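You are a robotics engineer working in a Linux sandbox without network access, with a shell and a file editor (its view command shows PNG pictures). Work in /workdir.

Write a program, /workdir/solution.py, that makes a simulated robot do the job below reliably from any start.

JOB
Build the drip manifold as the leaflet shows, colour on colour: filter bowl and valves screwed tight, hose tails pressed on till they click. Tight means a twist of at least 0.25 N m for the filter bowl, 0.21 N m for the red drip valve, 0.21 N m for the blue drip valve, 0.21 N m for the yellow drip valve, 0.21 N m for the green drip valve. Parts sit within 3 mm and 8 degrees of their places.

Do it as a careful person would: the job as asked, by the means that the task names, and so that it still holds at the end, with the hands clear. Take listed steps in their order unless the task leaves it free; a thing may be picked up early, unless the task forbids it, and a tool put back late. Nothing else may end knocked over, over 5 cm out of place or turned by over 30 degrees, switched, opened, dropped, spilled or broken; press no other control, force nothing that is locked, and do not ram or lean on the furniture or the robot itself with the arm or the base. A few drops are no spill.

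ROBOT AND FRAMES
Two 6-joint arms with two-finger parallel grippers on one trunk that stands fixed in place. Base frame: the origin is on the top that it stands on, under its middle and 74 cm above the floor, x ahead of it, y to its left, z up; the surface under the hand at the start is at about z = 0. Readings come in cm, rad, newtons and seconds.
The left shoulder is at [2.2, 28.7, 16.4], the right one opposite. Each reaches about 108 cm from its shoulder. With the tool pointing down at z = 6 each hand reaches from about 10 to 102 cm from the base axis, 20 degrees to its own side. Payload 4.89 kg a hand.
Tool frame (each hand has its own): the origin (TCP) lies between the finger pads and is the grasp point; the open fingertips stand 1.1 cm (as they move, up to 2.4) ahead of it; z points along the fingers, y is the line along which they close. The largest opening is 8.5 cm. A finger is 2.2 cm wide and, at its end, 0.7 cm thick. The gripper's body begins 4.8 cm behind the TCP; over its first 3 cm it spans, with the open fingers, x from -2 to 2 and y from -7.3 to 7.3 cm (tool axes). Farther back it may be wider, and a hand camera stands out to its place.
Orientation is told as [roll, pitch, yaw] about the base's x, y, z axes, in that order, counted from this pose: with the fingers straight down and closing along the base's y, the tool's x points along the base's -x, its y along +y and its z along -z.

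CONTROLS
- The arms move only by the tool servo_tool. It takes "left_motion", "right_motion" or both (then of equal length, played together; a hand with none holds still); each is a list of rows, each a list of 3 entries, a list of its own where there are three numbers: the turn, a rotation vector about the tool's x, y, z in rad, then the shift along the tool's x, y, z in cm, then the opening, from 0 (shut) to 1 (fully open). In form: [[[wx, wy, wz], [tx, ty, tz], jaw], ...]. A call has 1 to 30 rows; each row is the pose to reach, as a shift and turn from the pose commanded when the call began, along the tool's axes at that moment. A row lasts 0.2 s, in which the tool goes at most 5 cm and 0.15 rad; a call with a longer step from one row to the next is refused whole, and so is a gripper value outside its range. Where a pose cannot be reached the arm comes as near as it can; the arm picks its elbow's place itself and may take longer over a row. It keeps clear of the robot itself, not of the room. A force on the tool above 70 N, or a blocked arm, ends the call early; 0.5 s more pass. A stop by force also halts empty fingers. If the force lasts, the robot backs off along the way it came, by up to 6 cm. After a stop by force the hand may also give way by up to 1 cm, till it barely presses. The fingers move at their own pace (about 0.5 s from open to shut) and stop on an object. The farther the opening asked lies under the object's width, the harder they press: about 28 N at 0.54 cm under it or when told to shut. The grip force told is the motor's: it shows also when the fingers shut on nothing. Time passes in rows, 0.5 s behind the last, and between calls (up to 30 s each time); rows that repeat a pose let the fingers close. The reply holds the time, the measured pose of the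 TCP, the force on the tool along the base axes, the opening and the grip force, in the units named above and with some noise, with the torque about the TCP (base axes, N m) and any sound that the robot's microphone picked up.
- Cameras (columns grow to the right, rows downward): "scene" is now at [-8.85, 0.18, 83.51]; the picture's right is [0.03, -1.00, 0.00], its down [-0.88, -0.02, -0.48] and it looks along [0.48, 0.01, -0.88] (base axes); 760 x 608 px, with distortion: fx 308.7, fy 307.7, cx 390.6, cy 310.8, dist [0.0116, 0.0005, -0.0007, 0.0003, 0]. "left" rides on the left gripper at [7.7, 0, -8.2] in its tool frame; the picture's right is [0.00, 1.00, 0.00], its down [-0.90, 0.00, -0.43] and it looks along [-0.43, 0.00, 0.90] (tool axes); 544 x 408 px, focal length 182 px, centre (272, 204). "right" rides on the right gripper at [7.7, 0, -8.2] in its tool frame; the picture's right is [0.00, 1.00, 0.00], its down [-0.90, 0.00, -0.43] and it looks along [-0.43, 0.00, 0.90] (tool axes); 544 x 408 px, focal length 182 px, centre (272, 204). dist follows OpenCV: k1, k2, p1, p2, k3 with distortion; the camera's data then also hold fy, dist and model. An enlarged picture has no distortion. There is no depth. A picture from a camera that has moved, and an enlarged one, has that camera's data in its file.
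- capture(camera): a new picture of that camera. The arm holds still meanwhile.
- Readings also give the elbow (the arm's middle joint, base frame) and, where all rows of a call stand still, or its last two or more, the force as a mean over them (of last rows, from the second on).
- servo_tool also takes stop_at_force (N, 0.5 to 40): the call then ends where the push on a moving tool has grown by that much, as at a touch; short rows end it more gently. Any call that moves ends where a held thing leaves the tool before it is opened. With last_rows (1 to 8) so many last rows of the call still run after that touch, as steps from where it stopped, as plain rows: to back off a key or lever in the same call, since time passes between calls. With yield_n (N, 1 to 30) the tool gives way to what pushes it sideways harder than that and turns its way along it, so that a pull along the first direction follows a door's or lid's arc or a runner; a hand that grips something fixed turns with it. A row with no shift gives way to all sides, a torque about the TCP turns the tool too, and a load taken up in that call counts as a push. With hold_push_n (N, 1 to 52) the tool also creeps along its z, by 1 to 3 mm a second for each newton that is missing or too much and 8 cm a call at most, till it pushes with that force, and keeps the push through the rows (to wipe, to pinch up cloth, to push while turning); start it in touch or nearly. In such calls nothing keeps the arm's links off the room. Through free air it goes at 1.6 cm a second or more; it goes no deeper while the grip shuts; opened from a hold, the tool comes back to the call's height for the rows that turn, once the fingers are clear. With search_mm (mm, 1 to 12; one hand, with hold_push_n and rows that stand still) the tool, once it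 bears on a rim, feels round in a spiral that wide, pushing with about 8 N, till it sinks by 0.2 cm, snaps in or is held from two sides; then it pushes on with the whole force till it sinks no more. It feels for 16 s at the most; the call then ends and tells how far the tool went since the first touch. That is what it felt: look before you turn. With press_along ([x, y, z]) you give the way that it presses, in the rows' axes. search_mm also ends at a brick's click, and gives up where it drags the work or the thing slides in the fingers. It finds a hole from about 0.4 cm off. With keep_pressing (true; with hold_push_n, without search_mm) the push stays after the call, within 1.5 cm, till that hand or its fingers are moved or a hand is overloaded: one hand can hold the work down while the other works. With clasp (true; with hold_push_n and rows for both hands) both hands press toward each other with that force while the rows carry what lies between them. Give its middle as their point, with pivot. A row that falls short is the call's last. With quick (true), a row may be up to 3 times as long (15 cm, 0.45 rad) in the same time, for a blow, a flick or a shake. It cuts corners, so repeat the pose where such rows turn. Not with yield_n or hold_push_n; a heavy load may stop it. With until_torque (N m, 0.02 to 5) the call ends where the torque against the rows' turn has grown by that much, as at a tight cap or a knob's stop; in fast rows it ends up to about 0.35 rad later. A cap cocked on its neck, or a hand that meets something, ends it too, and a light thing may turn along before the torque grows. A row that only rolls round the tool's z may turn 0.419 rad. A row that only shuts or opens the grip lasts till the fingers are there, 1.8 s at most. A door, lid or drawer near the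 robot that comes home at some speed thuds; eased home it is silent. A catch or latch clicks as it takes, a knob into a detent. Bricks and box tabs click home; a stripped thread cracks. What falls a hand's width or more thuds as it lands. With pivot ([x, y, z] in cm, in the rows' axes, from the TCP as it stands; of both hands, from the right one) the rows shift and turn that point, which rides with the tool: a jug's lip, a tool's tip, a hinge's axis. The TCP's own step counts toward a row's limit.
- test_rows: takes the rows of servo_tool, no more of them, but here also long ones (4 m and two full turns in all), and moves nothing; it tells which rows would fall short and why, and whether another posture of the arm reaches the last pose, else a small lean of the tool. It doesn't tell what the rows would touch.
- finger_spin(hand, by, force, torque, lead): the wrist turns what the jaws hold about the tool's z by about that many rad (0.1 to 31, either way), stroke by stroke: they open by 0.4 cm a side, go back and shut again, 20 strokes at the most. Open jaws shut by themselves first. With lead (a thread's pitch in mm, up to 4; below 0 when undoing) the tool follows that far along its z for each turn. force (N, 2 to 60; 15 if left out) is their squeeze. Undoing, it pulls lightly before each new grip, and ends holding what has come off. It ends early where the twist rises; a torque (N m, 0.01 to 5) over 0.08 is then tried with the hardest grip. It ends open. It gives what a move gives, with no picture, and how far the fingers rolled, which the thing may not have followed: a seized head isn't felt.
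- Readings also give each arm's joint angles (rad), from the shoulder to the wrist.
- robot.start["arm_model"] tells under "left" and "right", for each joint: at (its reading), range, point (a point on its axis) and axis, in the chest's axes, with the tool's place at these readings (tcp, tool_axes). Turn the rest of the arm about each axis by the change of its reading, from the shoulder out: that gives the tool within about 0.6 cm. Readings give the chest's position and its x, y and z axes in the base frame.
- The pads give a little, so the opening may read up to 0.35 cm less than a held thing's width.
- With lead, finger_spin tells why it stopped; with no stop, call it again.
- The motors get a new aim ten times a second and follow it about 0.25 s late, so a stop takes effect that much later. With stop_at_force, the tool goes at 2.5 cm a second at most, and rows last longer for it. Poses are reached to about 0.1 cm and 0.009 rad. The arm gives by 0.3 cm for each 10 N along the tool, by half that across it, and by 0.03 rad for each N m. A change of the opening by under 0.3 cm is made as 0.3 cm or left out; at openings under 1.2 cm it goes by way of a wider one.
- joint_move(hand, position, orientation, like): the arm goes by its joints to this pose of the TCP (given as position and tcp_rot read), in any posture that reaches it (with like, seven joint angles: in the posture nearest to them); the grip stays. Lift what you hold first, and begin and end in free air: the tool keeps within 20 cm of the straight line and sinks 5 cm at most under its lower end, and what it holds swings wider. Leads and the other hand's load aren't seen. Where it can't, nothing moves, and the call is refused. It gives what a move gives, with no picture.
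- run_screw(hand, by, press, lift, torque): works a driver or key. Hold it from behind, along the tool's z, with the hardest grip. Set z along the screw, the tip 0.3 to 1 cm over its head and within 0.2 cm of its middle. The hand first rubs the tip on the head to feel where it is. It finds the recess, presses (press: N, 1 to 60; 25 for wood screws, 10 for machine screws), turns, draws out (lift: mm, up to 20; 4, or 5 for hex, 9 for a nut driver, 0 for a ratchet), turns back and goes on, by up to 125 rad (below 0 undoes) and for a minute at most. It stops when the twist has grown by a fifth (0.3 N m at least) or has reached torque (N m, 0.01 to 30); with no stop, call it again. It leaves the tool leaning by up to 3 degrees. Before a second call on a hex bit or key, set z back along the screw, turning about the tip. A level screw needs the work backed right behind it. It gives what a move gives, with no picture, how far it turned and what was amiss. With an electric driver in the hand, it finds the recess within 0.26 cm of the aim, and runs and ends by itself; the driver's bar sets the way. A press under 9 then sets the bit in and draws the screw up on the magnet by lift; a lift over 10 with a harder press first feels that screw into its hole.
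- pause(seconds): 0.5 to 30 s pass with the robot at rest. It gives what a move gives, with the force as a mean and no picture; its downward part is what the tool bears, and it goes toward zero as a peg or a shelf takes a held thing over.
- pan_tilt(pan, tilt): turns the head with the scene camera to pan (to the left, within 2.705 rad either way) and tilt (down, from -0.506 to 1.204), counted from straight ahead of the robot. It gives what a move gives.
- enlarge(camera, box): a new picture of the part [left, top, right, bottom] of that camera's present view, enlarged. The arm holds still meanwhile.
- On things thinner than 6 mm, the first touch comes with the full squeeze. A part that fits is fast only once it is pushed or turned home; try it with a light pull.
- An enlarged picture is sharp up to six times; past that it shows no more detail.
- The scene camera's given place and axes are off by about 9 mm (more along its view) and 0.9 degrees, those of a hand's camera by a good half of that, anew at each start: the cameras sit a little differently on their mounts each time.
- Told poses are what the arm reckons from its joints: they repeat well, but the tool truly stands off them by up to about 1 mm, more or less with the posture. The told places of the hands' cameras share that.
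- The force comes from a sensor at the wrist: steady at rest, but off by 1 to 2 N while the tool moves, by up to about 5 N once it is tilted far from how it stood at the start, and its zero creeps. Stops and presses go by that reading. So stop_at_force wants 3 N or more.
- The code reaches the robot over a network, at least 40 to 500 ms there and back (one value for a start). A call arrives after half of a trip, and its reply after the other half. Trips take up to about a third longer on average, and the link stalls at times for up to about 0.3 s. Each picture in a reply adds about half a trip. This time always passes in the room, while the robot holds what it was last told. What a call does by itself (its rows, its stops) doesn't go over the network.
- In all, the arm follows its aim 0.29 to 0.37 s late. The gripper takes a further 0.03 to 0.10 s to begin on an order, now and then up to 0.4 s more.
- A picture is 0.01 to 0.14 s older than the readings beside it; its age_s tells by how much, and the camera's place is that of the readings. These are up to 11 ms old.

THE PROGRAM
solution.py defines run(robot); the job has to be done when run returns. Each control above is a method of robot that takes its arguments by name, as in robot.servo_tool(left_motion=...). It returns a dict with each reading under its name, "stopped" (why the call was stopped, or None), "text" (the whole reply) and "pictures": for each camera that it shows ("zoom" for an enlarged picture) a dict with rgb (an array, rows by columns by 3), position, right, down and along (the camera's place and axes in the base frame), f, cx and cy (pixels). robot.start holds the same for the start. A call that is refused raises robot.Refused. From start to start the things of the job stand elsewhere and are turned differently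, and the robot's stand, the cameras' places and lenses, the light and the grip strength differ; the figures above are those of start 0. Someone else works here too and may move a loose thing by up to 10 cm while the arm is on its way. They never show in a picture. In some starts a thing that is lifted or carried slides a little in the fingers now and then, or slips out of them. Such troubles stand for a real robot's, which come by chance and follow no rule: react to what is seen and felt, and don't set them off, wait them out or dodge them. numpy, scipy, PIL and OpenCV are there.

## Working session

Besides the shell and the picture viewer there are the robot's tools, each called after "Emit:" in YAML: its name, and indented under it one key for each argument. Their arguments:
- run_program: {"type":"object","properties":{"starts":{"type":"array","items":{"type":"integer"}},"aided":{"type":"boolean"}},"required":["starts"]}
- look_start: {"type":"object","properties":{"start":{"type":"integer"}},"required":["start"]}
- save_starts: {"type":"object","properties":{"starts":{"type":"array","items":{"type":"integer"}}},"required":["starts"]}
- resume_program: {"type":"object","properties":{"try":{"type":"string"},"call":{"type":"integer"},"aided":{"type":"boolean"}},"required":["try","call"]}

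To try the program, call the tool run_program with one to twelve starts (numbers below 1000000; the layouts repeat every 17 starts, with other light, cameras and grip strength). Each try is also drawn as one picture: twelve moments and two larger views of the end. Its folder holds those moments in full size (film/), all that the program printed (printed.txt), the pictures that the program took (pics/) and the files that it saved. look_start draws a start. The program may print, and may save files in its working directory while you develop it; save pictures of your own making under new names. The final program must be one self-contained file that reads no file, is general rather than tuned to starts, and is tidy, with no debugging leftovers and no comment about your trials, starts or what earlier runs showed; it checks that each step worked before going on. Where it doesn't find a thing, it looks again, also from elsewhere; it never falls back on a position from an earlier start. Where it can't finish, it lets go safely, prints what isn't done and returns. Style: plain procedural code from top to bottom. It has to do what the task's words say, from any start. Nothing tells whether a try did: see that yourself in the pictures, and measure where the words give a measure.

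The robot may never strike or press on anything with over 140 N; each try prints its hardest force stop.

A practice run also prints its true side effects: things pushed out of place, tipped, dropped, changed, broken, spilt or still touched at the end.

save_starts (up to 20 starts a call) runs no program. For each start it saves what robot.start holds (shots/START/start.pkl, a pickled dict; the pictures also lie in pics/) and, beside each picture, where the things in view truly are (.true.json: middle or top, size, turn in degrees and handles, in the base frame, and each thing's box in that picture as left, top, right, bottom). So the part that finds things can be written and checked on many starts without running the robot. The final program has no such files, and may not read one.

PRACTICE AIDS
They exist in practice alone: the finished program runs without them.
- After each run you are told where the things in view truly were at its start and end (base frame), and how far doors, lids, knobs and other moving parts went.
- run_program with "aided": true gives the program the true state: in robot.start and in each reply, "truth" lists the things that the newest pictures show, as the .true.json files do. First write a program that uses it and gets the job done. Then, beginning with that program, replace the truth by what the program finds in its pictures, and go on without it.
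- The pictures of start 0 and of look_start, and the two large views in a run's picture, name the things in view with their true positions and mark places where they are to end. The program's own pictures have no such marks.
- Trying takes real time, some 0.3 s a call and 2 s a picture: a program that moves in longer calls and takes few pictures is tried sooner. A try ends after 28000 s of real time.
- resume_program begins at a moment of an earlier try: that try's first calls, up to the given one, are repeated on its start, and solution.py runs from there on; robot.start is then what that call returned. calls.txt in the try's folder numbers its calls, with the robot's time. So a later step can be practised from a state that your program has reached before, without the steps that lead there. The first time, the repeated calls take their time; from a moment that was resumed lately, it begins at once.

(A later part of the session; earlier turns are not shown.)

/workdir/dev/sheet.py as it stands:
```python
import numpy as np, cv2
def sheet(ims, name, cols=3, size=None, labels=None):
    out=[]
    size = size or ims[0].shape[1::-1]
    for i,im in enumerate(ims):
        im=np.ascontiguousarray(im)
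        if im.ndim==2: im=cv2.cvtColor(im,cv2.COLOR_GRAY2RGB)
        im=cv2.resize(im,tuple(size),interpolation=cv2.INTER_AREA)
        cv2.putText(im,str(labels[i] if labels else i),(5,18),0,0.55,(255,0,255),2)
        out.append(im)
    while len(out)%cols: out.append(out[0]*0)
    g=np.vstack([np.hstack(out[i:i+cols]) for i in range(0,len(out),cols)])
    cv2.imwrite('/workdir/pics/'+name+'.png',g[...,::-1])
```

```bash
cd /workdir; cat src/d_move.py src/e_plan.py; cat dev/debug.py
```

```text
# ---------------------------------------------------------------- the arms

SIDES = {"left": 1, "right": -1}
FULL_GAP = 8.5
WRIST_BACK, WRIST_ASIDE, MAX_TWIST = 24.2, 12.7, 2.9
KEEP_OUT, ARM_REACH = 27, 79
# Parts of the hand camera's picture: all that lies beside the fingers, and somewhat more.
NARROW, WIDE = (118, 0, 426, 231), (90, 0, 454, 273)

state = SimpleNamespace()


class Setback(Exception):
    """A step did not work out; the caller looks again and retries."""


def begin(robot):
    """Sets up what the program knows of the robot and, as yet, of the table."""
    state.robot, state.readings, state.sounds = robot, dict(robot.start), ""
    state.board, state.leaflet, state.bare, state.loose = None, None, None, []
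    state.hand, state.held, state.placed = None, None, False
    state.tried, state.bumps, state.mirages = [], [], []
    state.bases, state.gaps, state.fixes, state.cameras = {}, {}, {}, {}
    for state.hand in SIDES:
        picture, pose = robot.start["pictures"][state.hand], tool_pose()
        axes = np.array([picture["right"], picture["down"], picture["along"]]).T
        state.cameras[state.hand] = dict(eye=to_local(pose, picture["position"]), axes=pose["axes"].T @ axes,
                                         f=picture["f"], centre=np.array([picture["cx"], picture["cy"]], float))
        state.bases[state.hand] = np.add(robot.start["arm_model"][state.hand]["point"][0], robot.start["chest position"])[:2]
        state.gaps[state.hand], state.fixes[state.hand] = FULL_GAP, np.zeros(6)


def command(control, **arguments):
    reply = getattr(state.robot, control)(**arguments)
    state.readings.update(reply)
    state.sounds += str(reply.get("heard") or "")
    return reply


def reading(name):
    """The last reading of the hand at work."""
    return state.readings[f"{state.hand}_{name}"]


def tool_pose():
    axes = Rotation.from_euler("xyz", reading("tcp_rot")).as_matrix() @ DOWN
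    return dict(origin=np.array(reading("position"), float), axes=axes)


def upright_pose(position, yaw):
    return dict(origin=np.array(position, float), axes=turn(yaw * UP) @ DOWN)


def backed(pose, distance):
    return dict(pose, origin=pose["origin"] - distance * pose["axes"][:, 2])


def raised(pose, z):
    return moved(pose, max(0, z - pose["origin"][2]) * UP)


def tip_ahead(gap):
    """How far the fingertips stand ahead of the TCP; they swing forward as they close."""
    return -3.28 + np.sqrt(5.7 ** 2 - (0.49 * gap - 0.5) ** 2)


def finger_boxes(gap):
    """Tips, fingers, knuckles and links as x, y and z ranges in the tool frame."""
    tip, half = tip_ahead(gap), gap / 2
    return [((-depth, depth), sorted((side * inner, side * outer)), zs) for side in (-1, 1)
            for depth, inner, outer, zs in ((1.1, half, half + 0.75, (tip - 0.7, tip)),
                                            (1.1, half, half + 1.4, (tip - 3.7, tip - 0.7)),
                                            (2, half, half + 3.3, (-4.5, tip - 3.7)),
                                            (2, 0, 5.3 + 0.5 * half, (-6, -4.3)),
                                            (2, 0, 6.4 + 0.24 * half, (-7, -6)))]


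def off_base(position, least, most=np.inf):
    """The position, moved so that its distance from the arm's own base lies in that range."""
    outward = np.r_[position[:2] - state.bases[state.hand], 0]
    return position - outward + unit(outward) * np.clip(np.linalg.norm(outward), least, most)


def heading(pose):
    """The yaw of the tool at which the last wrist joint is in the middle of its range."""
    x, y = backed(pose, WRIST_BACK)["origin"][:2] - state.bases[state.hand]
    return np.arctan2(y, x) + SIDES[state.hand] * np.arcsin(WRIST_ASIDE / max(np.hypot(x, y), 20))


def attitude(pose):
    """The tool's lean as a rotation vector, and how far the wrist is twisted from its middle."""
    lean = swing(-UP, pose["axes"][:, 2])
    level = turn(-lean) @ pose["axes"] @ DOWN
    return lean, (np.arctan2(level[1, 0], level[0, 0]) - heading(pose) + np.pi) % (2 * np.pi) - np.pi


def line(start, goal, step=4.0):
    """Poses from start to goal that keep the wrist in its range and off the arm's own base."""
    ends, radii = [], [KEEP_OUT]
    for pose in (start, goal):
        lean, twist = attitude(pose)
        ends.append(np.r_[pose["origin"], lean, heading(pose) + twist])
        radii.append(np.linalg.norm(pose["origin"][:2] - state.bases[state.hand]))
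    change = ends[1] - ends[0]
    count = int(max(np.linalg.norm(change[:3]) / step, (np.linalg.norm(change[3:6]) + abs(change[6])) / 0.14)) + 1
    return [dict(origin=off_base(values[:3], min(radii)), axes=turn(values[3:6]) @ turn(values[6] * UP) @ DOWN)
            for values in np.linspace(*ends, count + 1)[1:]]


def row(rotation, shift, gap):
    return [[float(v) for v in rotation], [float(v) for v in shift], float(np.clip(gap / FULL_GAP, 0, 1))]


def still_rows(count, gap):
    return [row((0, 0, 0), (0, 0, 0), gap)] * count


def rows_through(start, poses, gap):
    rows, last = [], np.zeros(3)
    for pose in poses:
        rotation = Rotation.from_matrix(start["axes"].T @ pose["axes"]).as_rotvec()
        ways = rotation, rotation - 2 * np.pi * unit(rotation)
        last = ways[np.linalg.norm(ways - last, axis=1).argmin()]
        rows.append(row(last.round(6), to_local(start, pose["origin"]).round(6), gap))
    return rows


def fingers_empty():
    return reading("finger_gap") < 0.15


def servo(rows, **options):
    """Plays rows; raises a Setback if the held part is gone afterwards."""
    reply = command("servo_tool", **{f"{state.hand}_motion": rows}, **options)
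    state.gaps[state.hand] = rows[-1][2] * FULL_GAP
    if state.held and fingers_empty():
        raise Setback("it slipped out of the fingers")
    return reply


def follow(poses, gap=None, guard=None):
    """Moves through the poses. With a guard force, returns whether a touch stopped the move."""
    start, options = tool_pose(), {"stop_at_force": guard} if guard else {}
    for first in range(0, len(poses), 22):
        chunk = poses[first:first + 22]
        reply = servo(rows_through(start, chunk, state.gaps[state.hand] if gap is None else gap), **options)
        if reply["stopped"] and guard:
            return True
        if reply["stopped"] or np.linalg.norm(tool_pose()["origin"] - chunk[-1]["origin"]) > 2.5:
            raise Setback(reply["stopped"] or "a pose was out of reach")
        start = chunk[-1]
    return False


def move(goal, gap=None, guard=None, step=4.0):
    return follow(line(tool_pose(), goal, step), gap, guard)


def settle(goal):
    """Takes out what is left of the error after a move."""
    for _ in range(2):
        command("pause", seconds=0.5)
        if np.linalg.norm(backed(tool_pose(), -2)["origin"] - backed(goal, -2)["origin"]) < 0.06:
            return
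        move(goal)


def set_gap(gap):
    if gap > 0:
        state.held = None
    servo(still_rows(1, gap))
    return reading("finger_gap")


def reachable(poses):
    """Asks the robot whether the tool can go over the top to the first pose and on through the rest."""
    start = tool_pose()
    way = line(raised(start, 20), raised(poses[0], 20))[::-1][::4][::-1] + poses
    reply = command("test_rows", **{f"{state.hand}_motion": rows_through(start, way, state.gaps[state.hand])})
    return "every row is in reach" in reply["text"]


def look(box=NARROW):
    """A view from the hand's camera, with what the gripper and its load cover marked."""
    picture = command("enlarge", camera=state.hand, box=[float(edge) for edge in box])["pictures"]["zoom"]
    view = make_view(picture, state.fixes[state.hand])
    cover = [to_world(tool_pose(), grid(*ranges)) for ranges in finger_boxes(reading("finger_gap"))]
    if state.held:
        cover.append(skin(compose(tool_pose(), state.held)))
    return dict(view, whole=view["free"], free=blanked(view, view["free"], cover))


def look_at(points, margin):
    """An enlarged view of the points, with a margin in cm round them."""
    camera, points = state.cameras[state.hand], to_local(tool_pose(), np.atleast_2d(points))
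    pixels, size = project(camera, points), 2 * camera["centre"]
    half = np.ptp(pixels, axis=0) / 2 + margin * camera["f"] / np.linalg.norm(points - camera["eye"], axis=1).min()
    half = size * np.clip((half / size).max(), 0.09, 0.5)
    centre = np.clip((pixels.min(0) + pixels.max(0)) / 2, half, size - half)
    return look(np.r_[centre - half, centre + half])


# ---------------------------------------------------------------- planning

# For each kind of part, its width where it is gripped and the height of that place.
GRIPS = {"screen": (2.76, 3.3), "seal": (0.8, 0.22), "bowl": (5.15, 4.0),
         "washer": (3.3, 0.22), "valve": (3.2, 1.55), "tail": (2.88, 1.55)}
NECKS = {"valve": ((2.7, 3.6), (1.6, 5.05)), "tail": ((2.7, 2.7), (1.14, 4.3))}
SEAL_WALL = 2.39
# Angles between tool and part, with their costs. Up to END_ON the part can go straight to
# its place; a steeper grip first stands it on the table, or lays it down to be gripped anew.
END_ON = 0.45
SLANTS = [(0, 0), (0.97, 2.8), (1.1, 3), (-0.77, 3), (1.2, 4.4), (-0.87, 4.4), (-1.0, 6), (-1.17, 6), (2.5, 7)]
SLANTS += [(sign * slant, cost) for sign in (-1, 1) for slant, cost in
           ((0.17, 0.5), (0.35, 1.3), (0.6, 3), (1.35, 6), (1.57, 6), (1.69, 6), (1.9, 6), (2.15, 7))]
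MAP_CELL, MAP_CORNER, MAP_SIZE = 0.2, np.array([-10, -80]), np.array([500, 800])
MAP_PLACES = grid(*(MAP_CORNER[i] + MAP_CELL * np.arange(MAP_SIZE[i]) for i in (0, 1)), [0]).reshape(*MAP_SIZE, 3)
CLUTTER = 6.0
HOVER = 9.0
YAWS = np.arange(24) * np.pi / 12


def cells(points):
    return tuple(np.clip(np.round((points[..., :2] - MAP_CORNER) / MAP_CELL), 0, MAP_SIZE - 1).astype(int).T)


def near(place, radius):
    return np.linalg.norm(MAP_PLACES[..., :2] - place[:2], axis=2) < radius


def widened(image, margin):
    size = 2 * round(margin / MAP_CELL) + 1
    return cv2.dilate(image, cv2.getStructuringElement(cv2.MORPH_ELLIPSE, (size, size)))


def heights_of(point_sets):
    heights, points = np.zeros(MAP_SIZE, np.float32), np.vstack(point_sets)
    np.maximum.at(heights, cells(points), points[:, 2])
    return cv2.morphologyEx(heights, cv2.MORPH_CLOSE, np.ones((4, 4), np.uint8))


def board_points(board):
    """The top of the board's plate and of its pipes."""
    slabs = [((-BOARD_HALF[0], BOARD_HALF[0]), (-BOARD_HALF[1], BOARD_HALF[1]), BOARD_TOP), ((-5, 6.2), (-13.2, -10), PIPE_TOP)]
    slabs += [((x - 1.6, x + 1.6), (-13.2, 13.2), PIPE_TOP) for x in (PORTS[0][0], HEAD[0])]
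    return to_world(board, np.vstack([grid(span(*xs, 0.4), span(*ys, 0.4), [z]) for xs, ys, z in slabs]))


def bare_table(views):
    """The cells in which the table shows, or would show but for the things of the job."""
    shown = np.max([sample(view["paint"]["table"] * view["free"], project(view, MAP_PLACES)) for view in views], 0)
    covered = heights_of([board_points(state.board)] + [skin(part) for part in state.loose if skin(part)[:, 2].min() < 0.5])
    return (cv2.GaussianBlur(shown, (0, 0), 4) > 0.3) | (widened(covered, 1) > 0)


def leaflet_points(leaflet):
    """The top of the leaflet, which stands like a tent."""
    tent = grid(span(-0.3, LEAFLET_DEPTH, 0.2), span(-LEAFLET_HALF - 0.3, LEAFLET_HALF + 0.3, 0.4), [0])
    tent[:, 2] = 1 + np.interp(tent[:, 0], (0, LEAFLET_RISE[0], LEAFLET_DEPTH), (0, LEAFLET_RISE[2], 0))
    return to_world(leaflet, tent)


def can_rest(part):
    """Whether a part could lie like that: neither sunk into the table, the board or the leaflet nor in the air."""
    points, bodies = skin(part), [board_points(state.board), leaflet_points(state.leaflet)]
    supports = bodies + [skin(one) for one in fittings(state.board)]
    over_bodies, over_supports = (points[:, 2] - heights_of(sets)[cells(points)] for sets in (bodies, supports))
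    return points[:, 2].min() > -0.8 and np.percentile(over_bodies, 65) > -0.5 and over_supports.min() < 3


def height_map(without=None):
    """How high things stand on the table; where the table doesn't show, unknown clutter may."""
    solids = fittings(state.board) + [part for part in state.loose if part is not without]
    things = heights_of([board_points(state.board), leaflet_points(state.leaflet), *state.bumps] + [skin(one) for one in solids])
    ground = np.where(state.bare, 0, CLUTTER)
    if without:
        ground[near(middle(without), 8)] = skin(without)[:, 2].min() - (0.9 if without["kind"] in RINGS else -0.1)
    return np.where(things > 0, np.maximum(things, ground), ground).astype(np.float32)


def box_points(ranges, step):
    points = grid(*(span(*ends, step) for ends in ranges))
    return points[((points == points[0]) | (points == points[-1])).any(1)]


@lru_cache
def gripper_points(gap):
    """Points on the gripper in its tool frame, and how far above other things each has to stay."""
    body = [((-3.9, 3.9), (-3.9, 3.9), (-20, -7)), ((-2, 2), (-7, 7), (-10.5, -7)),
            ((-5.7, -3), (-1.8, 1.8), (-12.5, -8)), ((3, 10.8), (-2.6, 2.6), (-12.2, -7.8))]
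    fingers = np.vstack([box_points(ranges, 0.6) for ranges in finger_boxes(gap)])
    body = np.vstack([box_points(ranges, 1.2) for ranges in body])
    return np.vstack([fingers, body]), np.r_[np.where(fingers[:, 2] < -1.2, 0.3, 0), np.full(len(body), 2.0)]


def underside(pose, gripper):
    """Points of the gripper and the wrist that have to stay above the height map."""
    points, slack = gripper
    yaw = heading(pose)
    aside = np.array([-np.sin(yaw), np.cos(yaw), 0])
    inward = unit(np.cross(aside, pose["axes"][:, 2]))
    joints = backed(pose, WRIST_BACK)["origin"] + np.array([(0, 0), (10, 0), (10, 6), (10, 13)]) @ [inward, SIDES[state.hand] * aside]
    return np.vstack([to_world(pose, points) - np.outer(slack, UP), (joints[:, None] + circle(6, -7, 8)).reshape(-1, 3)])


def room_maps(heights):
    """The height map with less and less room round things, and the cost of having no more than that."""
    return [(widened(heights, margin), cost) for margin, cost in ((1.2, 0), (0.6, 0.6), (0.2, 2.2), (0, 7))]


def pose_cost(pose, gripper, maps):
    """What speaks against a pose: little room, a lean, a wrist near its base or its limit."""
    lean, twist = attitude(pose)
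    if np.linalg.norm(lean) > 1.05 or abs(twist) > MAX_TWIST - 0.1:
        return np.inf
    points = underside(pose, gripper)
    where = cells(points)
    tight = min([cost for heights, cost in maps if (points[:, 2] > heights[where]).all()], default=np.inf)
    reach = np.linalg.norm(backed(pose, WRIST_BACK)["origin"][:2] - state.bases[state.hand])
    repeats = sum(np.abs(np.diag(axes.T @ pose["axes"])).min() > 0.9 for axes in state.tried)
    return tight + 2 * np.linalg.norm(lean) + 0.1 * abs(twist) + 0.8 * max(0, KEEP_OUT - reach) + 2 * repeats


def cheapest_reachable(options, purpose):
    """The cheapest of the options whose poses the arm can reach."""
    options = [option for option in options if option["cost"] < np.inf]
    wrists = np.array([backed(option["pose"], WRIST_BACK)["origin"] for option in options])
    costs = np.array([option["cost"] for option in options])
    for _ in range(min(len(options), 30)):
        best = costs.argmin()
        if reachable([backed(options[best]["pose"], HOVER), options[best]["pose"], *options[best].get("then", [])]):
            return options[best]
        costs += 0.7 * (np.linalg.norm(wrists - wrists[best], axis=1) < 4)
        costs[best] = np.inf
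    raise Setback(f"there is no room {purpose}")


def grasp_pose(point, axes, width, depth):
    """The tool's pose when the fingertips, shut to that width, reach that deep past the point."""
    return backed(dict(origin=point, axes=axes), tip_ahead(width) - depth)


def grasps(part):
    """Ways to grip a part: round its side at several slants, or by its two ends."""
    axis, (width, height) = part["axes"][:, 2], GRIPS[part["kind"]]
    level = unit(np.cross(UP, axis) + [0, 1e-4, 0])
    for azimuth in YAWS:
        frame = np.c_[np.cross(level, axis), level, axis] @ turn(azimuth * UP)
        for slant, cost in SLANTS:
            axes = frame @ turn([0, slant, 0]) @ DOWN
            if "lever" in part and abs(slant) < END_ON:
                cost += 6 * ramp(abs(part["lever"] @ axes[:, 1]), 0.25, 0.75) ** 2
            for depth in (0.6, 1.0) if abs(slant) > END_ON else (0.6,):
                pose = grasp_pose(part["origin"] + height * axis, axes, width, depth)
                yield dict(pose=pose, width=width, depth=depth, slant=slant, cost=cost + 0.6 - depth)
            for neck_width, neck_height in NECKS.get(part["kind"], ()) if abs(slant) > END_ON else ():
                for depth in (0.3, 0.1 - 0.55 * abs(np.cos(slant))):
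                    pose = grasp_pose(part["origin"] + neck_height * axis, axes, neck_width, depth)
                    yield dict(pose=pose, width=neck_width, depth=depth, slant=None, cost=12 - neck_width - 3 * depth)
        for sign in (-1, 1) if part["kind"] not in RINGS else ():
            length = SHAPES[part["kind"]]["height"]
            pose = grasp_pose(middle(part), frame @ turn([sign * np.pi / 2, 0, 0]) @ DOWN, length, 0.8)
            yield dict(pose=pose, width=length, depth=0.8, slant=None, cost=8)


def wall_grasps(seal):
    """The soft seal stays round only if it is pinched by its wall, best where that stands highest."""
    (width, height), axis = GRIPS["seal"], seal["axes"][:, 2]
    for axes in (turn(yaw * UP) @ DOWN for yaw in YAWS):
        for outward in np.outer((-1, 1), unit(np.cross(axis, axes[:, 0]))):
            pose = grasp_pose(seal["origin"] + SEAL_WALL * outward + height * axis, axes, width, 0.45)
            yield dict(pose=pose, width=width, slant=0, cost=-20 * outward[2])


def rim_grasps(seal):
    """Ways to put the fingers round the outside of a level seal."""
    width = 2 * SHAPES["seal"]["radius"]
    for yaw in YAWS:
        yield dict(pose=grasp_pose(seal["origin"], turn(yaw * UP) @ DOWN, width, 0.6), width=width, slant=0, cost=0)


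def tight_grasps(part):
    """For a tight spot: grips with the fingers opened less, or set a little to one side."""
    for grasp in grasps(part):
        for aside in (-0.6, 0, 0.6):
            pose = moved(grasp["pose"], aside * grasp["pose"]["axes"][:, 0])
            yield dict(grasp, pose=pose, play=0.6, cost=grasp["cost"] + 3 * abs(aside))


def plan_grasp(part, ways):
    """The best of the ways to grip the part.

    The height map errs on the safe side, so at a pinch the fingers may feel their way a little below it.
    """
    heights = height_map(without=part)
    maps = room_maps(heights) + [(heights - 0.6, 16), (heights - 1.3, 22)]
    options = [option for option in ways(part) if option["pose"]["axes"][2, 2] < -0.49]
    for option in options:
        option["gap"] = option["width"] + option.get("play", 1.2)
        option["cost"] += pose_cost(option["pose"], gripper_points(option["gap"]), maps)
    if ways is grasps and min(option["cost"] for option in options) > 16:
        return plan_grasp(part, tight_grasps)
    return cheapest_reachable(options, "to grip it")


def pose_holding(place, axes):
    """The tool's pose, turned little from those axes, that holds the part upright at the place."""
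    axes = turn(swing(axes @ state.held["axes"][:, 2], UP)) @ axes
    return dict(origin=place - axes @ state.held["origin"], axes=axes)


def plan_on_board(place, poses, costs, gap):
    """The best of the poses, which have those costs of their own, for work at a place on the board."""
    heights = height_map()
    heights[near(place, 3.2) | (heights < PIPE_TOP + 0.1)] = 0
    maps, gripper = room_maps(heights), gripper_points(gap)
    options = [dict(pose=pose, cost=cost + pose_cost(pose, gripper, maps)) for pose, cost in zip(poses, costs)]
    return cheapest_reachable(options, "at its place")["pose"]


def plan_placing(place):
    """The tool's axes for putting the held part on its place, best with the camera along the board."""
    along = state.board["axes"][:, 1] * -np.sign(to_local(state.board, place)[1])
    poses = [pose_holding(place, state.board["axes"] @ turn(yaw * UP) @ DOWN) for yaw in YAWS[::2]]
    costs = [-1.5 * pose["axes"][:, 0] @ along for pose in poses]
    return plan_on_board(place, poses, costs, reading("finger_gap") + 0.9)["axes"]


def resting_poses():
    """Poses of the tool, with costs, that stand or lay the held part on the table at the origin."""
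    tips = np.vstack([grid(*ranges) for gap in (0, 1.2) for ranges in finger_boxes(reading("finger_gap") + gap)]) + 0.05 * UP
    for yaw in np.arange(16) * np.pi / 8:
        pose = upright_pose((0, 0, 0), yaw)
        axis = pose["axes"] @ state.held["axes"][:, 2]
        upright, slant = swing(axis, UP), angle_between(axis, UP)
        # A part that is let go slightly askew settles on its foot by itself, a ring from any slant.
        ways = [(upright * (1 - askew / max(slant, 0.3)), 4 * askew, False) for askew in (0, 0.17, 0.28)]
        ways.append((swing(axis, unit(axis * (1, 1, 0) + [1e-6, 0, 0])), 8, True))
        for rotation, cost, lying in [(0.3 * upright, 0, False)] if state.held["kind"] in RINGS else ways:
            leaning = moved(pose, 0, rotation)
            part = compose(leaning, state.held)
            lowest = min(skin(part)[:, 2].min(), to_world(leaning, tips)[:, 2].min())
            drop = skin(part)[:, 2].min() - lowest
            yield moved(leaning, -np.r_[middle(part)[:2], lowest]), cost + 20 * drop, lying


def plan_set_down():
    """A pose that leaves the held part on free table: standing, else lying handy for the next grip."""
    heights = height_map()
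    maps, gripper = room_maps(heights), gripper_points(reading("finger_gap") + 1.2)
    room = cv2.distanceTransform(np.uint8(heights <= 0), cv2.DIST_L2, 5) * MAP_CELL
    sites = [site for site in grid(np.arange(14, 66, 3), np.arange(-60, 61, 3), [0])
             if room[cells(site)] > 4.5 and np.linalg.norm(site[:2] - state.bases[state.hand]) > KEEP_OUT + 2]
    site_costs = [0.03 * np.linalg.norm(site - tool_pose()["origin"]) - 0.3 * min(room[cells(site)], 8) for site in sites]
    options = []
    for pose, cost, lying in resting_poses():
        if underside(pose, gripper)[:len(gripper[0]), 2].min() < 0:
            continue
        again = [grasp["pose"] for grasp in (grasps(compose(pose, state.held)) if lying else ())
                 if grasp["slant"] in (1.1, -0.77) and abs(grasp["pose"]["axes"][2, 1]) < 0.1 > grasp["pose"]["axes"][2, 2]]
        for index in np.argsort(site_costs)[:40]:
            option = dict(pose=moved(pose, sites[index]))
            option["cost"] = cost + site_costs[index] + pose_cost(option["pose"], gripper, maps)
            if lying and option["cost"] < np.inf:
                for then in (moved(one, sites[index]) for one in again[::2]):
                    options.append(dict(option, then=[then], cost=option["cost"] + pose_cost(then, gripper, maps)))
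            else:
                options.append(option)
    return cheapest_reachable(options, "to set it down")["pose"]


def clear_height(poses):
    """The least height of the TCP at which the gripper and its load pass well over everything."""
    if state.bare is None:
        return SURVEY_Z
    heights = widened(height_map(), 2.5)
    points, slack = gripper_points(reading("finger_gap") if state.held else FULL_GAP)
    load = skin(state.held) if state.held else gripper_points(3)[0]
    gripper = np.vstack([points, load]), np.r_[slack, np.zeros(len(load))]
    return 2.5 + max((heights[cells(points)] - points[:, 2]).max() + pose["origin"][2]
                     for pose, points in ((pose, underside(pose, gripper)) for pose in poses))


def travel(goal, gap=FULL_GAP):
    """Goes up, over and down to the goal, no higher than needed."""
    start = tool_pose()
    z = clear_height([start] + line(start, goal))
    corners = [start, raised(start, z), raised(goal, z), goal]
    follow([pose for a, b in zip(corners, corners[1:]) for pose in line(a, b)], 0 if state.held else gap)


# ---- development only
import pickle as _pk, time as _tm, sys as _sys, traceback as _tb, copy as _cp
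np.set_printoptions(precision=2, suppress=True, linewidth=200)
_D = dict(t0=_tm.time(), pics=[], n=0, limit=LIMIT, log=open('log.txt', 'w'), truth={}, setbacks=0)
class _Watchdog(BaseException): pass
_print = print
def dbg(*a):
    _print(f"[{_D['n']} {getattr(state, 'readings', {}).get('time_s')}]", *a, file=_D['log'], flush=True)
def print(*a):
    dbg('PRINT', *a)
    if _sys.exc_info()[0] not in (None, Setback): _print(_tb.format_exc()[-600:]); dbg(_tb.format_exc())
    if str(a[0]).startswith('Setback'): _D['setbacks'] += 1 + 10 * ('tight' in a[0])
    elif not str(a[0]).startswith('Mounting'): _print(*a)
_command = command
def command(control, **arguments):
    if _tm.time() - _D['t0'] > _D['limit'] or _D['n'] > 4000: raise _Watchdog()
    f = _sys._getframe(1); names = []
    while f and len(names) < 7 and f.f_code.co_name not in ('run', 'mount', 'attempt'): names.append(f.f_code.co_name); f = f.f_back
    tag = '<'.join([n for n in names if n not in ('servo', 'follow', 'look', 'wrapped', '<listcomp>', '<genexpr>')][:3])
    r = _command(control, **arguments); _D['n'] += 1; h = state.hand
    for t in r.get('truth') or []: _D['truth'][t['name'] + (str(np.round(t['centre'])) if 'washer' in t['name'] else '')] = dict(t, n=_D['n'])
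    if control == 'enlarge':
        p = dict(r['pictures']['zoom'])
        p.update(cam=h, tag=tag, n=_D['n'], truth=r.get('truth'), tool=tool_pose(), fix=state.fixes[h].copy(), gap=reading('finger_gap'), **_cp.deepcopy(dict(held=state.held, board=state.board, loose=state.loose, leaflet=state.leaflet)))
        p['rgb'] = cv2.imencode('.jpg', p['rgb'], [cv2.IMWRITE_JPEG_QUALITY, 97, cv2.IMWRITE_JPEG_SAMPLING_FACTOR, cv2.IMWRITE_JPEG_SAMPLING_FACTOR_444])[1]
        _D['pics'].append(p); _D['last'] = r.get('truth'); dbg('  .pic', len(_D['pics']) - 1, tag)
    elif control == 'capture': pass
    elif control == 'test_rows':
        dbg('  .test', tag, r['text'][:200].replace('\n', ' | '))
    else:
        extra = [l[:150] for l in r['text'].split('\n') if not l.startswith(('left_', 'right_', 'chest', 'head', 'time_s')) and 'joints allow' not in l and 'stops so far' not in l]
        dbg('  .', tag, h[0], r[h + '_position'], r[h + '_tcp_rot'], 'F', r[h + '_force'], 'Tz', r[h + '_torque'][2], 'g', r[h + '_finger_gap'], r[h + '_finger_force'], 'j6', r[h + '_joint angles'][-1], *extra)
    return r
def _err(part):
    key = {'valve': 'drip valve'}.get(part['kind'], part['kind'])
    ts = [t for t in _D.get('last') or [] if key in t['name'] and (part['kind'] not in ('valve', 'tail') or part['colour'] in t['name'])]
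    text = f"{part['colour']} {part['kind']} mid {middle(part)} tilt {np.degrees(angle_between(UP, part['axes'][:, 2])):.1f} like {part.get('likeness', -1):.2f}"
    if ts:
        t = min(ts, key=lambda t: np.linalg.norm(middle(part) - t['centre']))
        text += f" ERR {middle(part) - t['centre']} ttilt {t.get('tilt')}"
    return text
def _wrap(name, after):
    inner = globals()[name]
    def wrapped(*a, **k):
        c = _tm.process_time(); r = inner(*a, **k)
        try: text = after(r, *a, **k)
        except Exception as e: text = 'dbg failed ' + repr(e)
        if text is not None: dbg(name.upper(), text, f'cpu {_tm.process_time() - c:.1f}')
        return r
    globals()[name] = wrapped
def _boardtext():
    b = state.board; ts = [t for t in _D.get('last') or [] if 'board' in t['name'] or 'manifold' in t['name']]
    return f"{b['origin']} yaw {np.degrees(np.arctan2(b['axes'][1, 0], b['axes'][0, 0])):.2f}" + ''.join(f" TRUE {t['centre']} {t['yaw']}" for t in ts[:1])
def _rated(r, *a):
    _D['best'] = max(_D.get('best', 0), r['likeness'])
def _best():
    b = _D.get('best', 0); _D['best'] = 0; return f' best {b:.2f}'
def _sup(r, *a): _D['sup'] = r
_wrap('rated', _rated); _wrap('edge_support', _sup); _wrap('look', lambda *a: _best() and None)
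_wrap('calibrate', lambda r, *a: f'fix {r[1] * [1, 1, 1, 100, 100, 100]} support {r[2]:.2f}')
_wrap('take_stock', lambda r, *a: ' '.join(f"{p['colour'][0]}{p['kind'][:2]}{p['likeness']:.2f}" for p in state.loose))
_wrap('locate', lambda r, *a: _err(r))
_wrap('check_board', lambda r: _boardtext() + f" support {_D['sup']:.2f}")
_wrap('check_grip', lambda r: _err(compose(tool_pose(), state.held)) + f" inhand {state.held['origin']} {state.held['axes'][:, 2]}" + _best())
_wrap('plan_grasp', lambda r, *a: f"slant {r['slant']} w {r['width']} cost {r['cost']:.1f} at {r['pose']['origin']} lean {attitude(r['pose'])[0]} twist {attitude(r['pose'])[1]:.2f}")
_wrap('plan_set_down', lambda r, *a: f"at {r['origin']} lean {attitude(r)[0]} part tilt {angle_between(UP, compose(r, state.held)['axes'][:, 2]):.2f}")
_wrap('pick', lambda r, *a: f"inhand {state.held['origin']} {state.held['axes'][:, 2]}")
def _snap(r, *a):
    _D.setdefault('snaps', {})[_D['n']] = _cp.deepcopy({k: v for k, v in vars(state).items() if k not in ('robot', 'readings')}); return f"resume at {_D['n']}"
_wrap('tighten', lambda r, *a: f'{r:.2f} zero {a[1]}')
_wrap('seen_on_place', lambda r, *a: _err(r))
_wrap('mount', _snap); _wrap('get_bearings', _snap)
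_mount = mount
def mount(step):
    if len(state.board['mounted']) >= globals().get('STOP_AFTER', 99) or _D['setbacks'] > 9: raise _Watchdog()
    _mount(step)
_run = run
def run(robot):
    try: _run(robot)
    except _Watchdog: _print('WATCHDOG')
    except Exception: _print(_tb.format_exc()[-900:]); dbg(_tb.format_exc())
    finally:
        _pk.dump(_D['pics'], open('pics.pkl', 'wb')); _pk.dump(_D.get('snaps'), open('snaps.pkl', 'wb')); _D['log'].close()
        _print('real', round(_tm.time() - _D['t0']), 'cpu', round(_tm.process_time()), 'pics', len(_D['pics']), 'setbacks', _D['setbacks'], 'mounted', len((state.board or {}).get('mounted', [])))
```

```bash
cd /workdir; grep -h "out of reach" runs/032_start138/log.txt | head -2 | cut -c1-500; grep -h "out of reach" runs/032_start140/log.txt | head -2| cut -c1-500; sed -n 806,812p runs/032_start138/calls.txt | cut -c1-400; echo; grep -h "the arm would" runs/0[23]*/log.txt | sed 's/.*the arm would/the arm would/' | cut -c1-80 | sort | uniq -c | sort -rn | head -20; echo; for s in 136 142 144; do echo == $s; grep -B3 "Setback" runs/032_start$s/log.txt | cut -c1-200; done
```

```text
[801 1183.2]   . travel<view_from<inspect l [29.93, -32.86, 14.47] [0.002, 0.002, 0.002] F [0.1, 1.0, -1.4] Tz 0.02 g 8.52 0.0 j6 1.091 left hand out of reach, approached as far as the arm can: row 2 (row 2: the arm would meet the other arm; short by 4.0 cm and 0.0 rad)
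[801 1183.2] PRINT Setback: a pose was out of reach
[866 1472.2]   . travel<view_from<inspect l [29.5, -25.38, 14.41] [0.002, 0.0, -0.002] F [-0.2, 0.1, -0.2] Tz 0.01 g 8.52 0.1 j6 1.045 left hand out of reach, approached as far as the arm can: row 4 (row 4: the arm would meet the other arm; short by 1.6 cm and 0.0 rad)
[866 1472.2] PRINT Setback: a pose was out of reach
806 1188.9 s pause
807 1189.0 s enlarge
808 1190.1 s servo_tool
809 1191.7 s pause
810 1192.6 s servo_tool
811 1193.4 s servo_tool
812 1194.7 s servo_tool

     16 the arm would meet the robot's body; short by 0.0 cm and 0.052 rad)
      7 the arm would meet the other arm; short by 4.0 cm and 0.0 rad)
      6 the arm would meet the robot's body; short by 0.0 cm and 0.262 rad)
      6 the arm would meet the other arm; short by 3.9 cm and 0.0 rad)
      5 the arm would meet the robot's body; short by 0.0 cm and 0.122 rad)
      4 the arm would meet the robot's body; short by 0.0 cm and 0.332 rad)
      4 the arm would meet the robot's body; short by 0.0 cm and 0.017 rad)
      3 the arm would meet the robot's body; short by 0.0 cm and 0.209 rad)
      3 the arm would meet the robot's body; short by 0.0 cm and 0.157 rad)
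      2 the arm would meet the robot's body; short by 1.4 cm and 0.0 rad; no clear postu
      2 the arm would meet the robot's body; short by 0.0 cm and 0.192 rad)
      2 the arm would meet the other arm; short by 4.8 cm and 0.0 rad; no clear posture 
      2 the arm would meet the other arm; short by 0.4 cm and 0.052 rad; no clear postur
      1 the arm would meet the robot's body; short by 8.4 cm and 0.0 rad; no clear postu
      1 the arm would meet the robot's body; short by 7.5 cm and 0.0 rad; no clear postu
      1 the arm would meet the robot's body; short by 3.5 cm and 0.0 rad; another postur
      1 the arm would meet the robot's body; short by 0.0 cm and 0.175 rad)
      1 the arm would meet the robot's body; short by 0.0 cm and 0.105 rad)
      1 the arm would meet the robot's body; short by 0.0 cm and 0.035 rad)
      1 the arm would meet the other arm; short by 8.0 cm and 0.0 rad; another posture o

== 136
[551 908.1]   . move<reach_round<pick r [45.65, 13.92, 3.21] [-0.009, 0.007, 1.307] F [-0.5, 1.1, 0.2] Tz -0.01 g 4.48 0.0 j6 -0.546
[552 909.9]   . set_gap<pick<fetch r [45.65, 13.93, 3.22] [-0.009, 0.007, 1.307] F [-0.6, 0.8, 0.2] Tz -0.01 g 0.0 22.1 j6 -0.546
[553 911.4]   . set_gap<pick<fetch r [45.65, 13.93, 3.22] [-0.009, 0.007, 1.307] F [-0.6, 1.1, 0.0] Tz 0.0 g 4.44 0.2 j6 -0.546
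[553 911.4] PRINT Setback: the fingers missed it
== 142
[617 920.6]   . move<reach_round<pick r [45.99, 0.99, 3.24] [-0.004, -0.005, 0.793] F [0.5, -0.3, -0.2] Tz 0.01 g 4.4 0.1 j6 -0.201
[618 921.9]   . set_gap<pick<fetch r [45.99, 0.99, 3.24] [-0.004, -0.005, 0.793] F [0.3, -0.2, -0.1] Tz 0.01 g 0.0 26.8 j6 -0.201
[619 923.0]   . set_gap<pick<fetch r [45.99, 0.99, 3.24] [-0.004, -0.005, 0.793] F [0.4, -0.2, -0.2] Tz 0.01 g 4.4 0.0 j6 -0.201
[619 923.0] PRINT Setback: the fingers missed it
== 144
[306 429.7]   .pic 60 check_board<put_on
[306 429.7] CHECK_BOARD [32.34 12.37  0.  ] yaw 0.74 TRUE [32.3, 12.4, 4.0] -89.0 support 0.93 cpu 0.2
[306 429.7] CHECK_GRIP orange washer mid [29.01  8.98 13.48] tilt 90.1 like -1.00 ERR [ 0.01 -0.12 -0.02] ttilt 90 inhand [ 0.   -0.18  1.4 ] [0. 1. 0.] best 0.00 cpu 0.0
[306 429.7] PRINT Setback: it has shifted in the fingers
--
[843 1227.8] PLAN_SET_DOWN at [ 57.   -36.04   2.71] lean [0. 0. 0.] part tilt 1.57 cpu 0.9
[844 1230.7]   . travel<set_down<fetch r [57.05, -35.99, 6.67] [0.002, 0.005, -0.004] F [-0.2, -0.3, 0.6] Tz 0.0 g 2.89 37.8 j6 -0.145
[845 1232.5]   . move<set_down<fetch r [57.13, -36.05, 5.19] [0.0, 0.002, -0.003] F [0.9, -0.3, 9.4] Tz 0.0 g 0.0 27.7 j6 -0.143 stopped in row 1 (right hand): the force on the tool changed by as much
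[845 1232.5] PRINT Setback: it slipped out of the fingers
```

```bash
cd /workdir; diff /tmp/src_v30/f_job.py src/f_job.py | head -120; grep -n "use_hand_for" -A5 /tmp/src_v30/f_job.py | head -20; cat dev/lib.py; ls shots | wc -l
```

```text
66c66,69
<             part.update(anew if anew["likeness"] > LIKELY and can_rest(anew) else dict(likeness=0))
---
>             if anew["likeness"] > SURE:
>                 part.update(anew)
>             elif anew["likeness"] < UNLIKE:
>                 part["likeness"] = 0
103a107,124
> def inspect(part):
>     """Measures a part from close by; if in doubt, from more sides and with a fresh search."""
>     place = middle(part)
>     use_hand_for(place)
>     views = [view_from(place + offset, place[2] + 11) for offset in ((2, -8, 0), (2, 8, 0))]
>     best = refined(part, views, thorough=True)
>     if best["likeness"] > SURE + 0.03 and can_rest(best):
>         part.update(best)
>     else:
>         views += [view_from(place + offset, place[2] + 11) for offset in ((9, 1, 0), (-4, 1, 0))]
>         best, part["likeness"] = refined(part, views, thorough=True), 0
>     take_stock(views)
>     if best["likeness"] > max(LIKELY, part["likeness"]) and can_rest(best):
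>         part.update(best)
>     if part["kind"] == "valve":
>         part["lever"] = lever_direction(part, views)
> 
> 
112,120c133,134
<         place, expected = middle(part), dict(part)
<         use_hand_for(place)
<         views = [view_from(place + (2, -8, 0), place[2] + 11)]
<         for offset in ((2, 8, 0), (9, 1, 0), (-4, 1, 0)):
<             views.append(view_from(place + offset, place[2] + 11))
<             part.update(refined(part, views, thorough=True))
<             if part["likeness"] > SURE:
<                 break
<         take_stock(views)
---
>         expected = dict(part)
>         inspect(part)
123,125c137
<         elif np.linalg.norm(middle(part) - place) < 3:
<             if part["kind"] == "valve":
<                 part["lever"] = lever_direction(part, views)
---
>         elif np.linalg.norm(middle(part) - middle(expected)) < 3:
203c215,216
<     if likeness(view, anew) < 0.3:
---
>     if likeness(view, anew) < UNLIKE:
>         part["likeness"] = 0
422,423c435,436
<     count = int(np.clip(room_to_turn() * 8 / np.pi, 1, 8))
<     rows = [row(k * np.pi / 8 * UP, (0, 0, 0), 0) for k in range(1, count + 1)]
---
>     count = int(np.clip(room_to_turn() * 12 / np.pi, 1, 12))
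>     rows = [row(k * np.pi / 12 * UP, (0, 0, 0), 0) for k in range(1, count + 1)]
430,431c443,444
<     for count in range(10):
<         if twist > aim or room_to_turn() < -0.05 or (count > 2 and twist < 0.1):
---
>     for count in range(14):
>         if twist > aim or room_to_turn() < -0.05 or (count > 3 and twist < 0.1):
433c446
<         servo([row(angle * UP, (0, 0, 0), 0) for angle in (0, 0.04, 0.08)], hold_push_n=10)
---
>         servo([row(angle * UP, (0, 0, 0), 0) for angle in (0, 0.03, 0.06)], hold_push_n=10)
510c523
<         except (Setback, state.robot.Refused) as setback:
---
>         except (Setback, state.robot.Refused, ValueError, cv2.error) as setback:
20:def use_hand_for(place):
21-    """Takes the hand on that side, or the other if the place lies too near the first one's base."""
22-    hand, other = sorted(SIDES, reverse=bool(place[1] < (5 if state.hand == "left" else 18)))
23-    own, far = (np.linalg.norm(place[:2] - state.bases[one]) for one in (hand, other))
24-    use(other if own < KEEP_OUT + 1 and far < ARM_REACH - 4 else hand)
25-
--
97:        use_hand_for(part["origin"])
98-        take_stock([view_from(part["origin"] + offset, 26) for offset in ((10, -9, 0), (10, 9, 0), (-2, 9, 0), (-2, -9, 0))])
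99-    elif effort < 3:
100-        take_stock(sum(survey(SURVEYS[effort % 2 - 1]).values(), []))
101-        state.mirages = []
102-
--
113:        use_hand_for(place)
114-        views = [view_from(place + (2, -8, 0), place[2] + 11)]
115-        for offset in ((2, 8, 0), (9, 1, 0), (-4, 1, 0)):
116-            views.append(view_from(place + offset, place[2] + 11))
117-            part.update(refined(part, views, thorough=True))
118-            if part["likeness"] > SURE:
import sys,pickle,glob,time; sys.path.insert(0,'/workdir/dev')
from sheet import sheet
paint_maps=lambda rgb:None
for f in sorted(glob.glob('/workdir/src/[a-y]_*.py')): exec(compile(open(f).read(),f,'exec'))
np.set_printoptions(precision=3, suppress=True, linewidth=200)
STARTS=[18,19,21,22,23,25,26,27,29,30,32,33]
def load(s,run='007'):
    P=pickle.load(open(f'/workdir/runs/{run}_start{s}/pics.pkl','rb'))
    for p in P:
        if p['rgb'].ndim<3: p['rgb']=cv2.imdecode(p['rgb'],1)
    return P
S9=[34,35,36,37,39,40,42,43,46,47,49,50]
def truths(P):
    T={}
    for p in P:
        for t in p['truth'] or []: T[t['name']+(str(t['centre']) if 'washer' in t['name'] else '')]=t
    return list(T.values())
def kc(n):
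    k=[k for k in('screen','seal','bowl','washer','drip valve','tail') if k in n]
    if not k: return None,None
    k=k[0].split()[-1]; return k,(n.split()[0] if k in('valve','tail') else {'screen':'white','bowl':'black'}.get(k,'orange'))
def draw(v,X,im=None,col=(0,255,255),k=2):
    if im is None: im=cv2.resize(np.clip(v['rgb'],0,255).astype(np.uint8),None,fx=k,fy=k,interpolation=cv2.INTER_CUBIC)
    for u in (project(v,X)+.5)*k-.5:
        if np.all(np.abs(u)<5000): cv2.circle(im,tuple(int(x) for x in np.round(u*8)),9,col,-1,cv2.LINE_AA,3)
    return im
17
```

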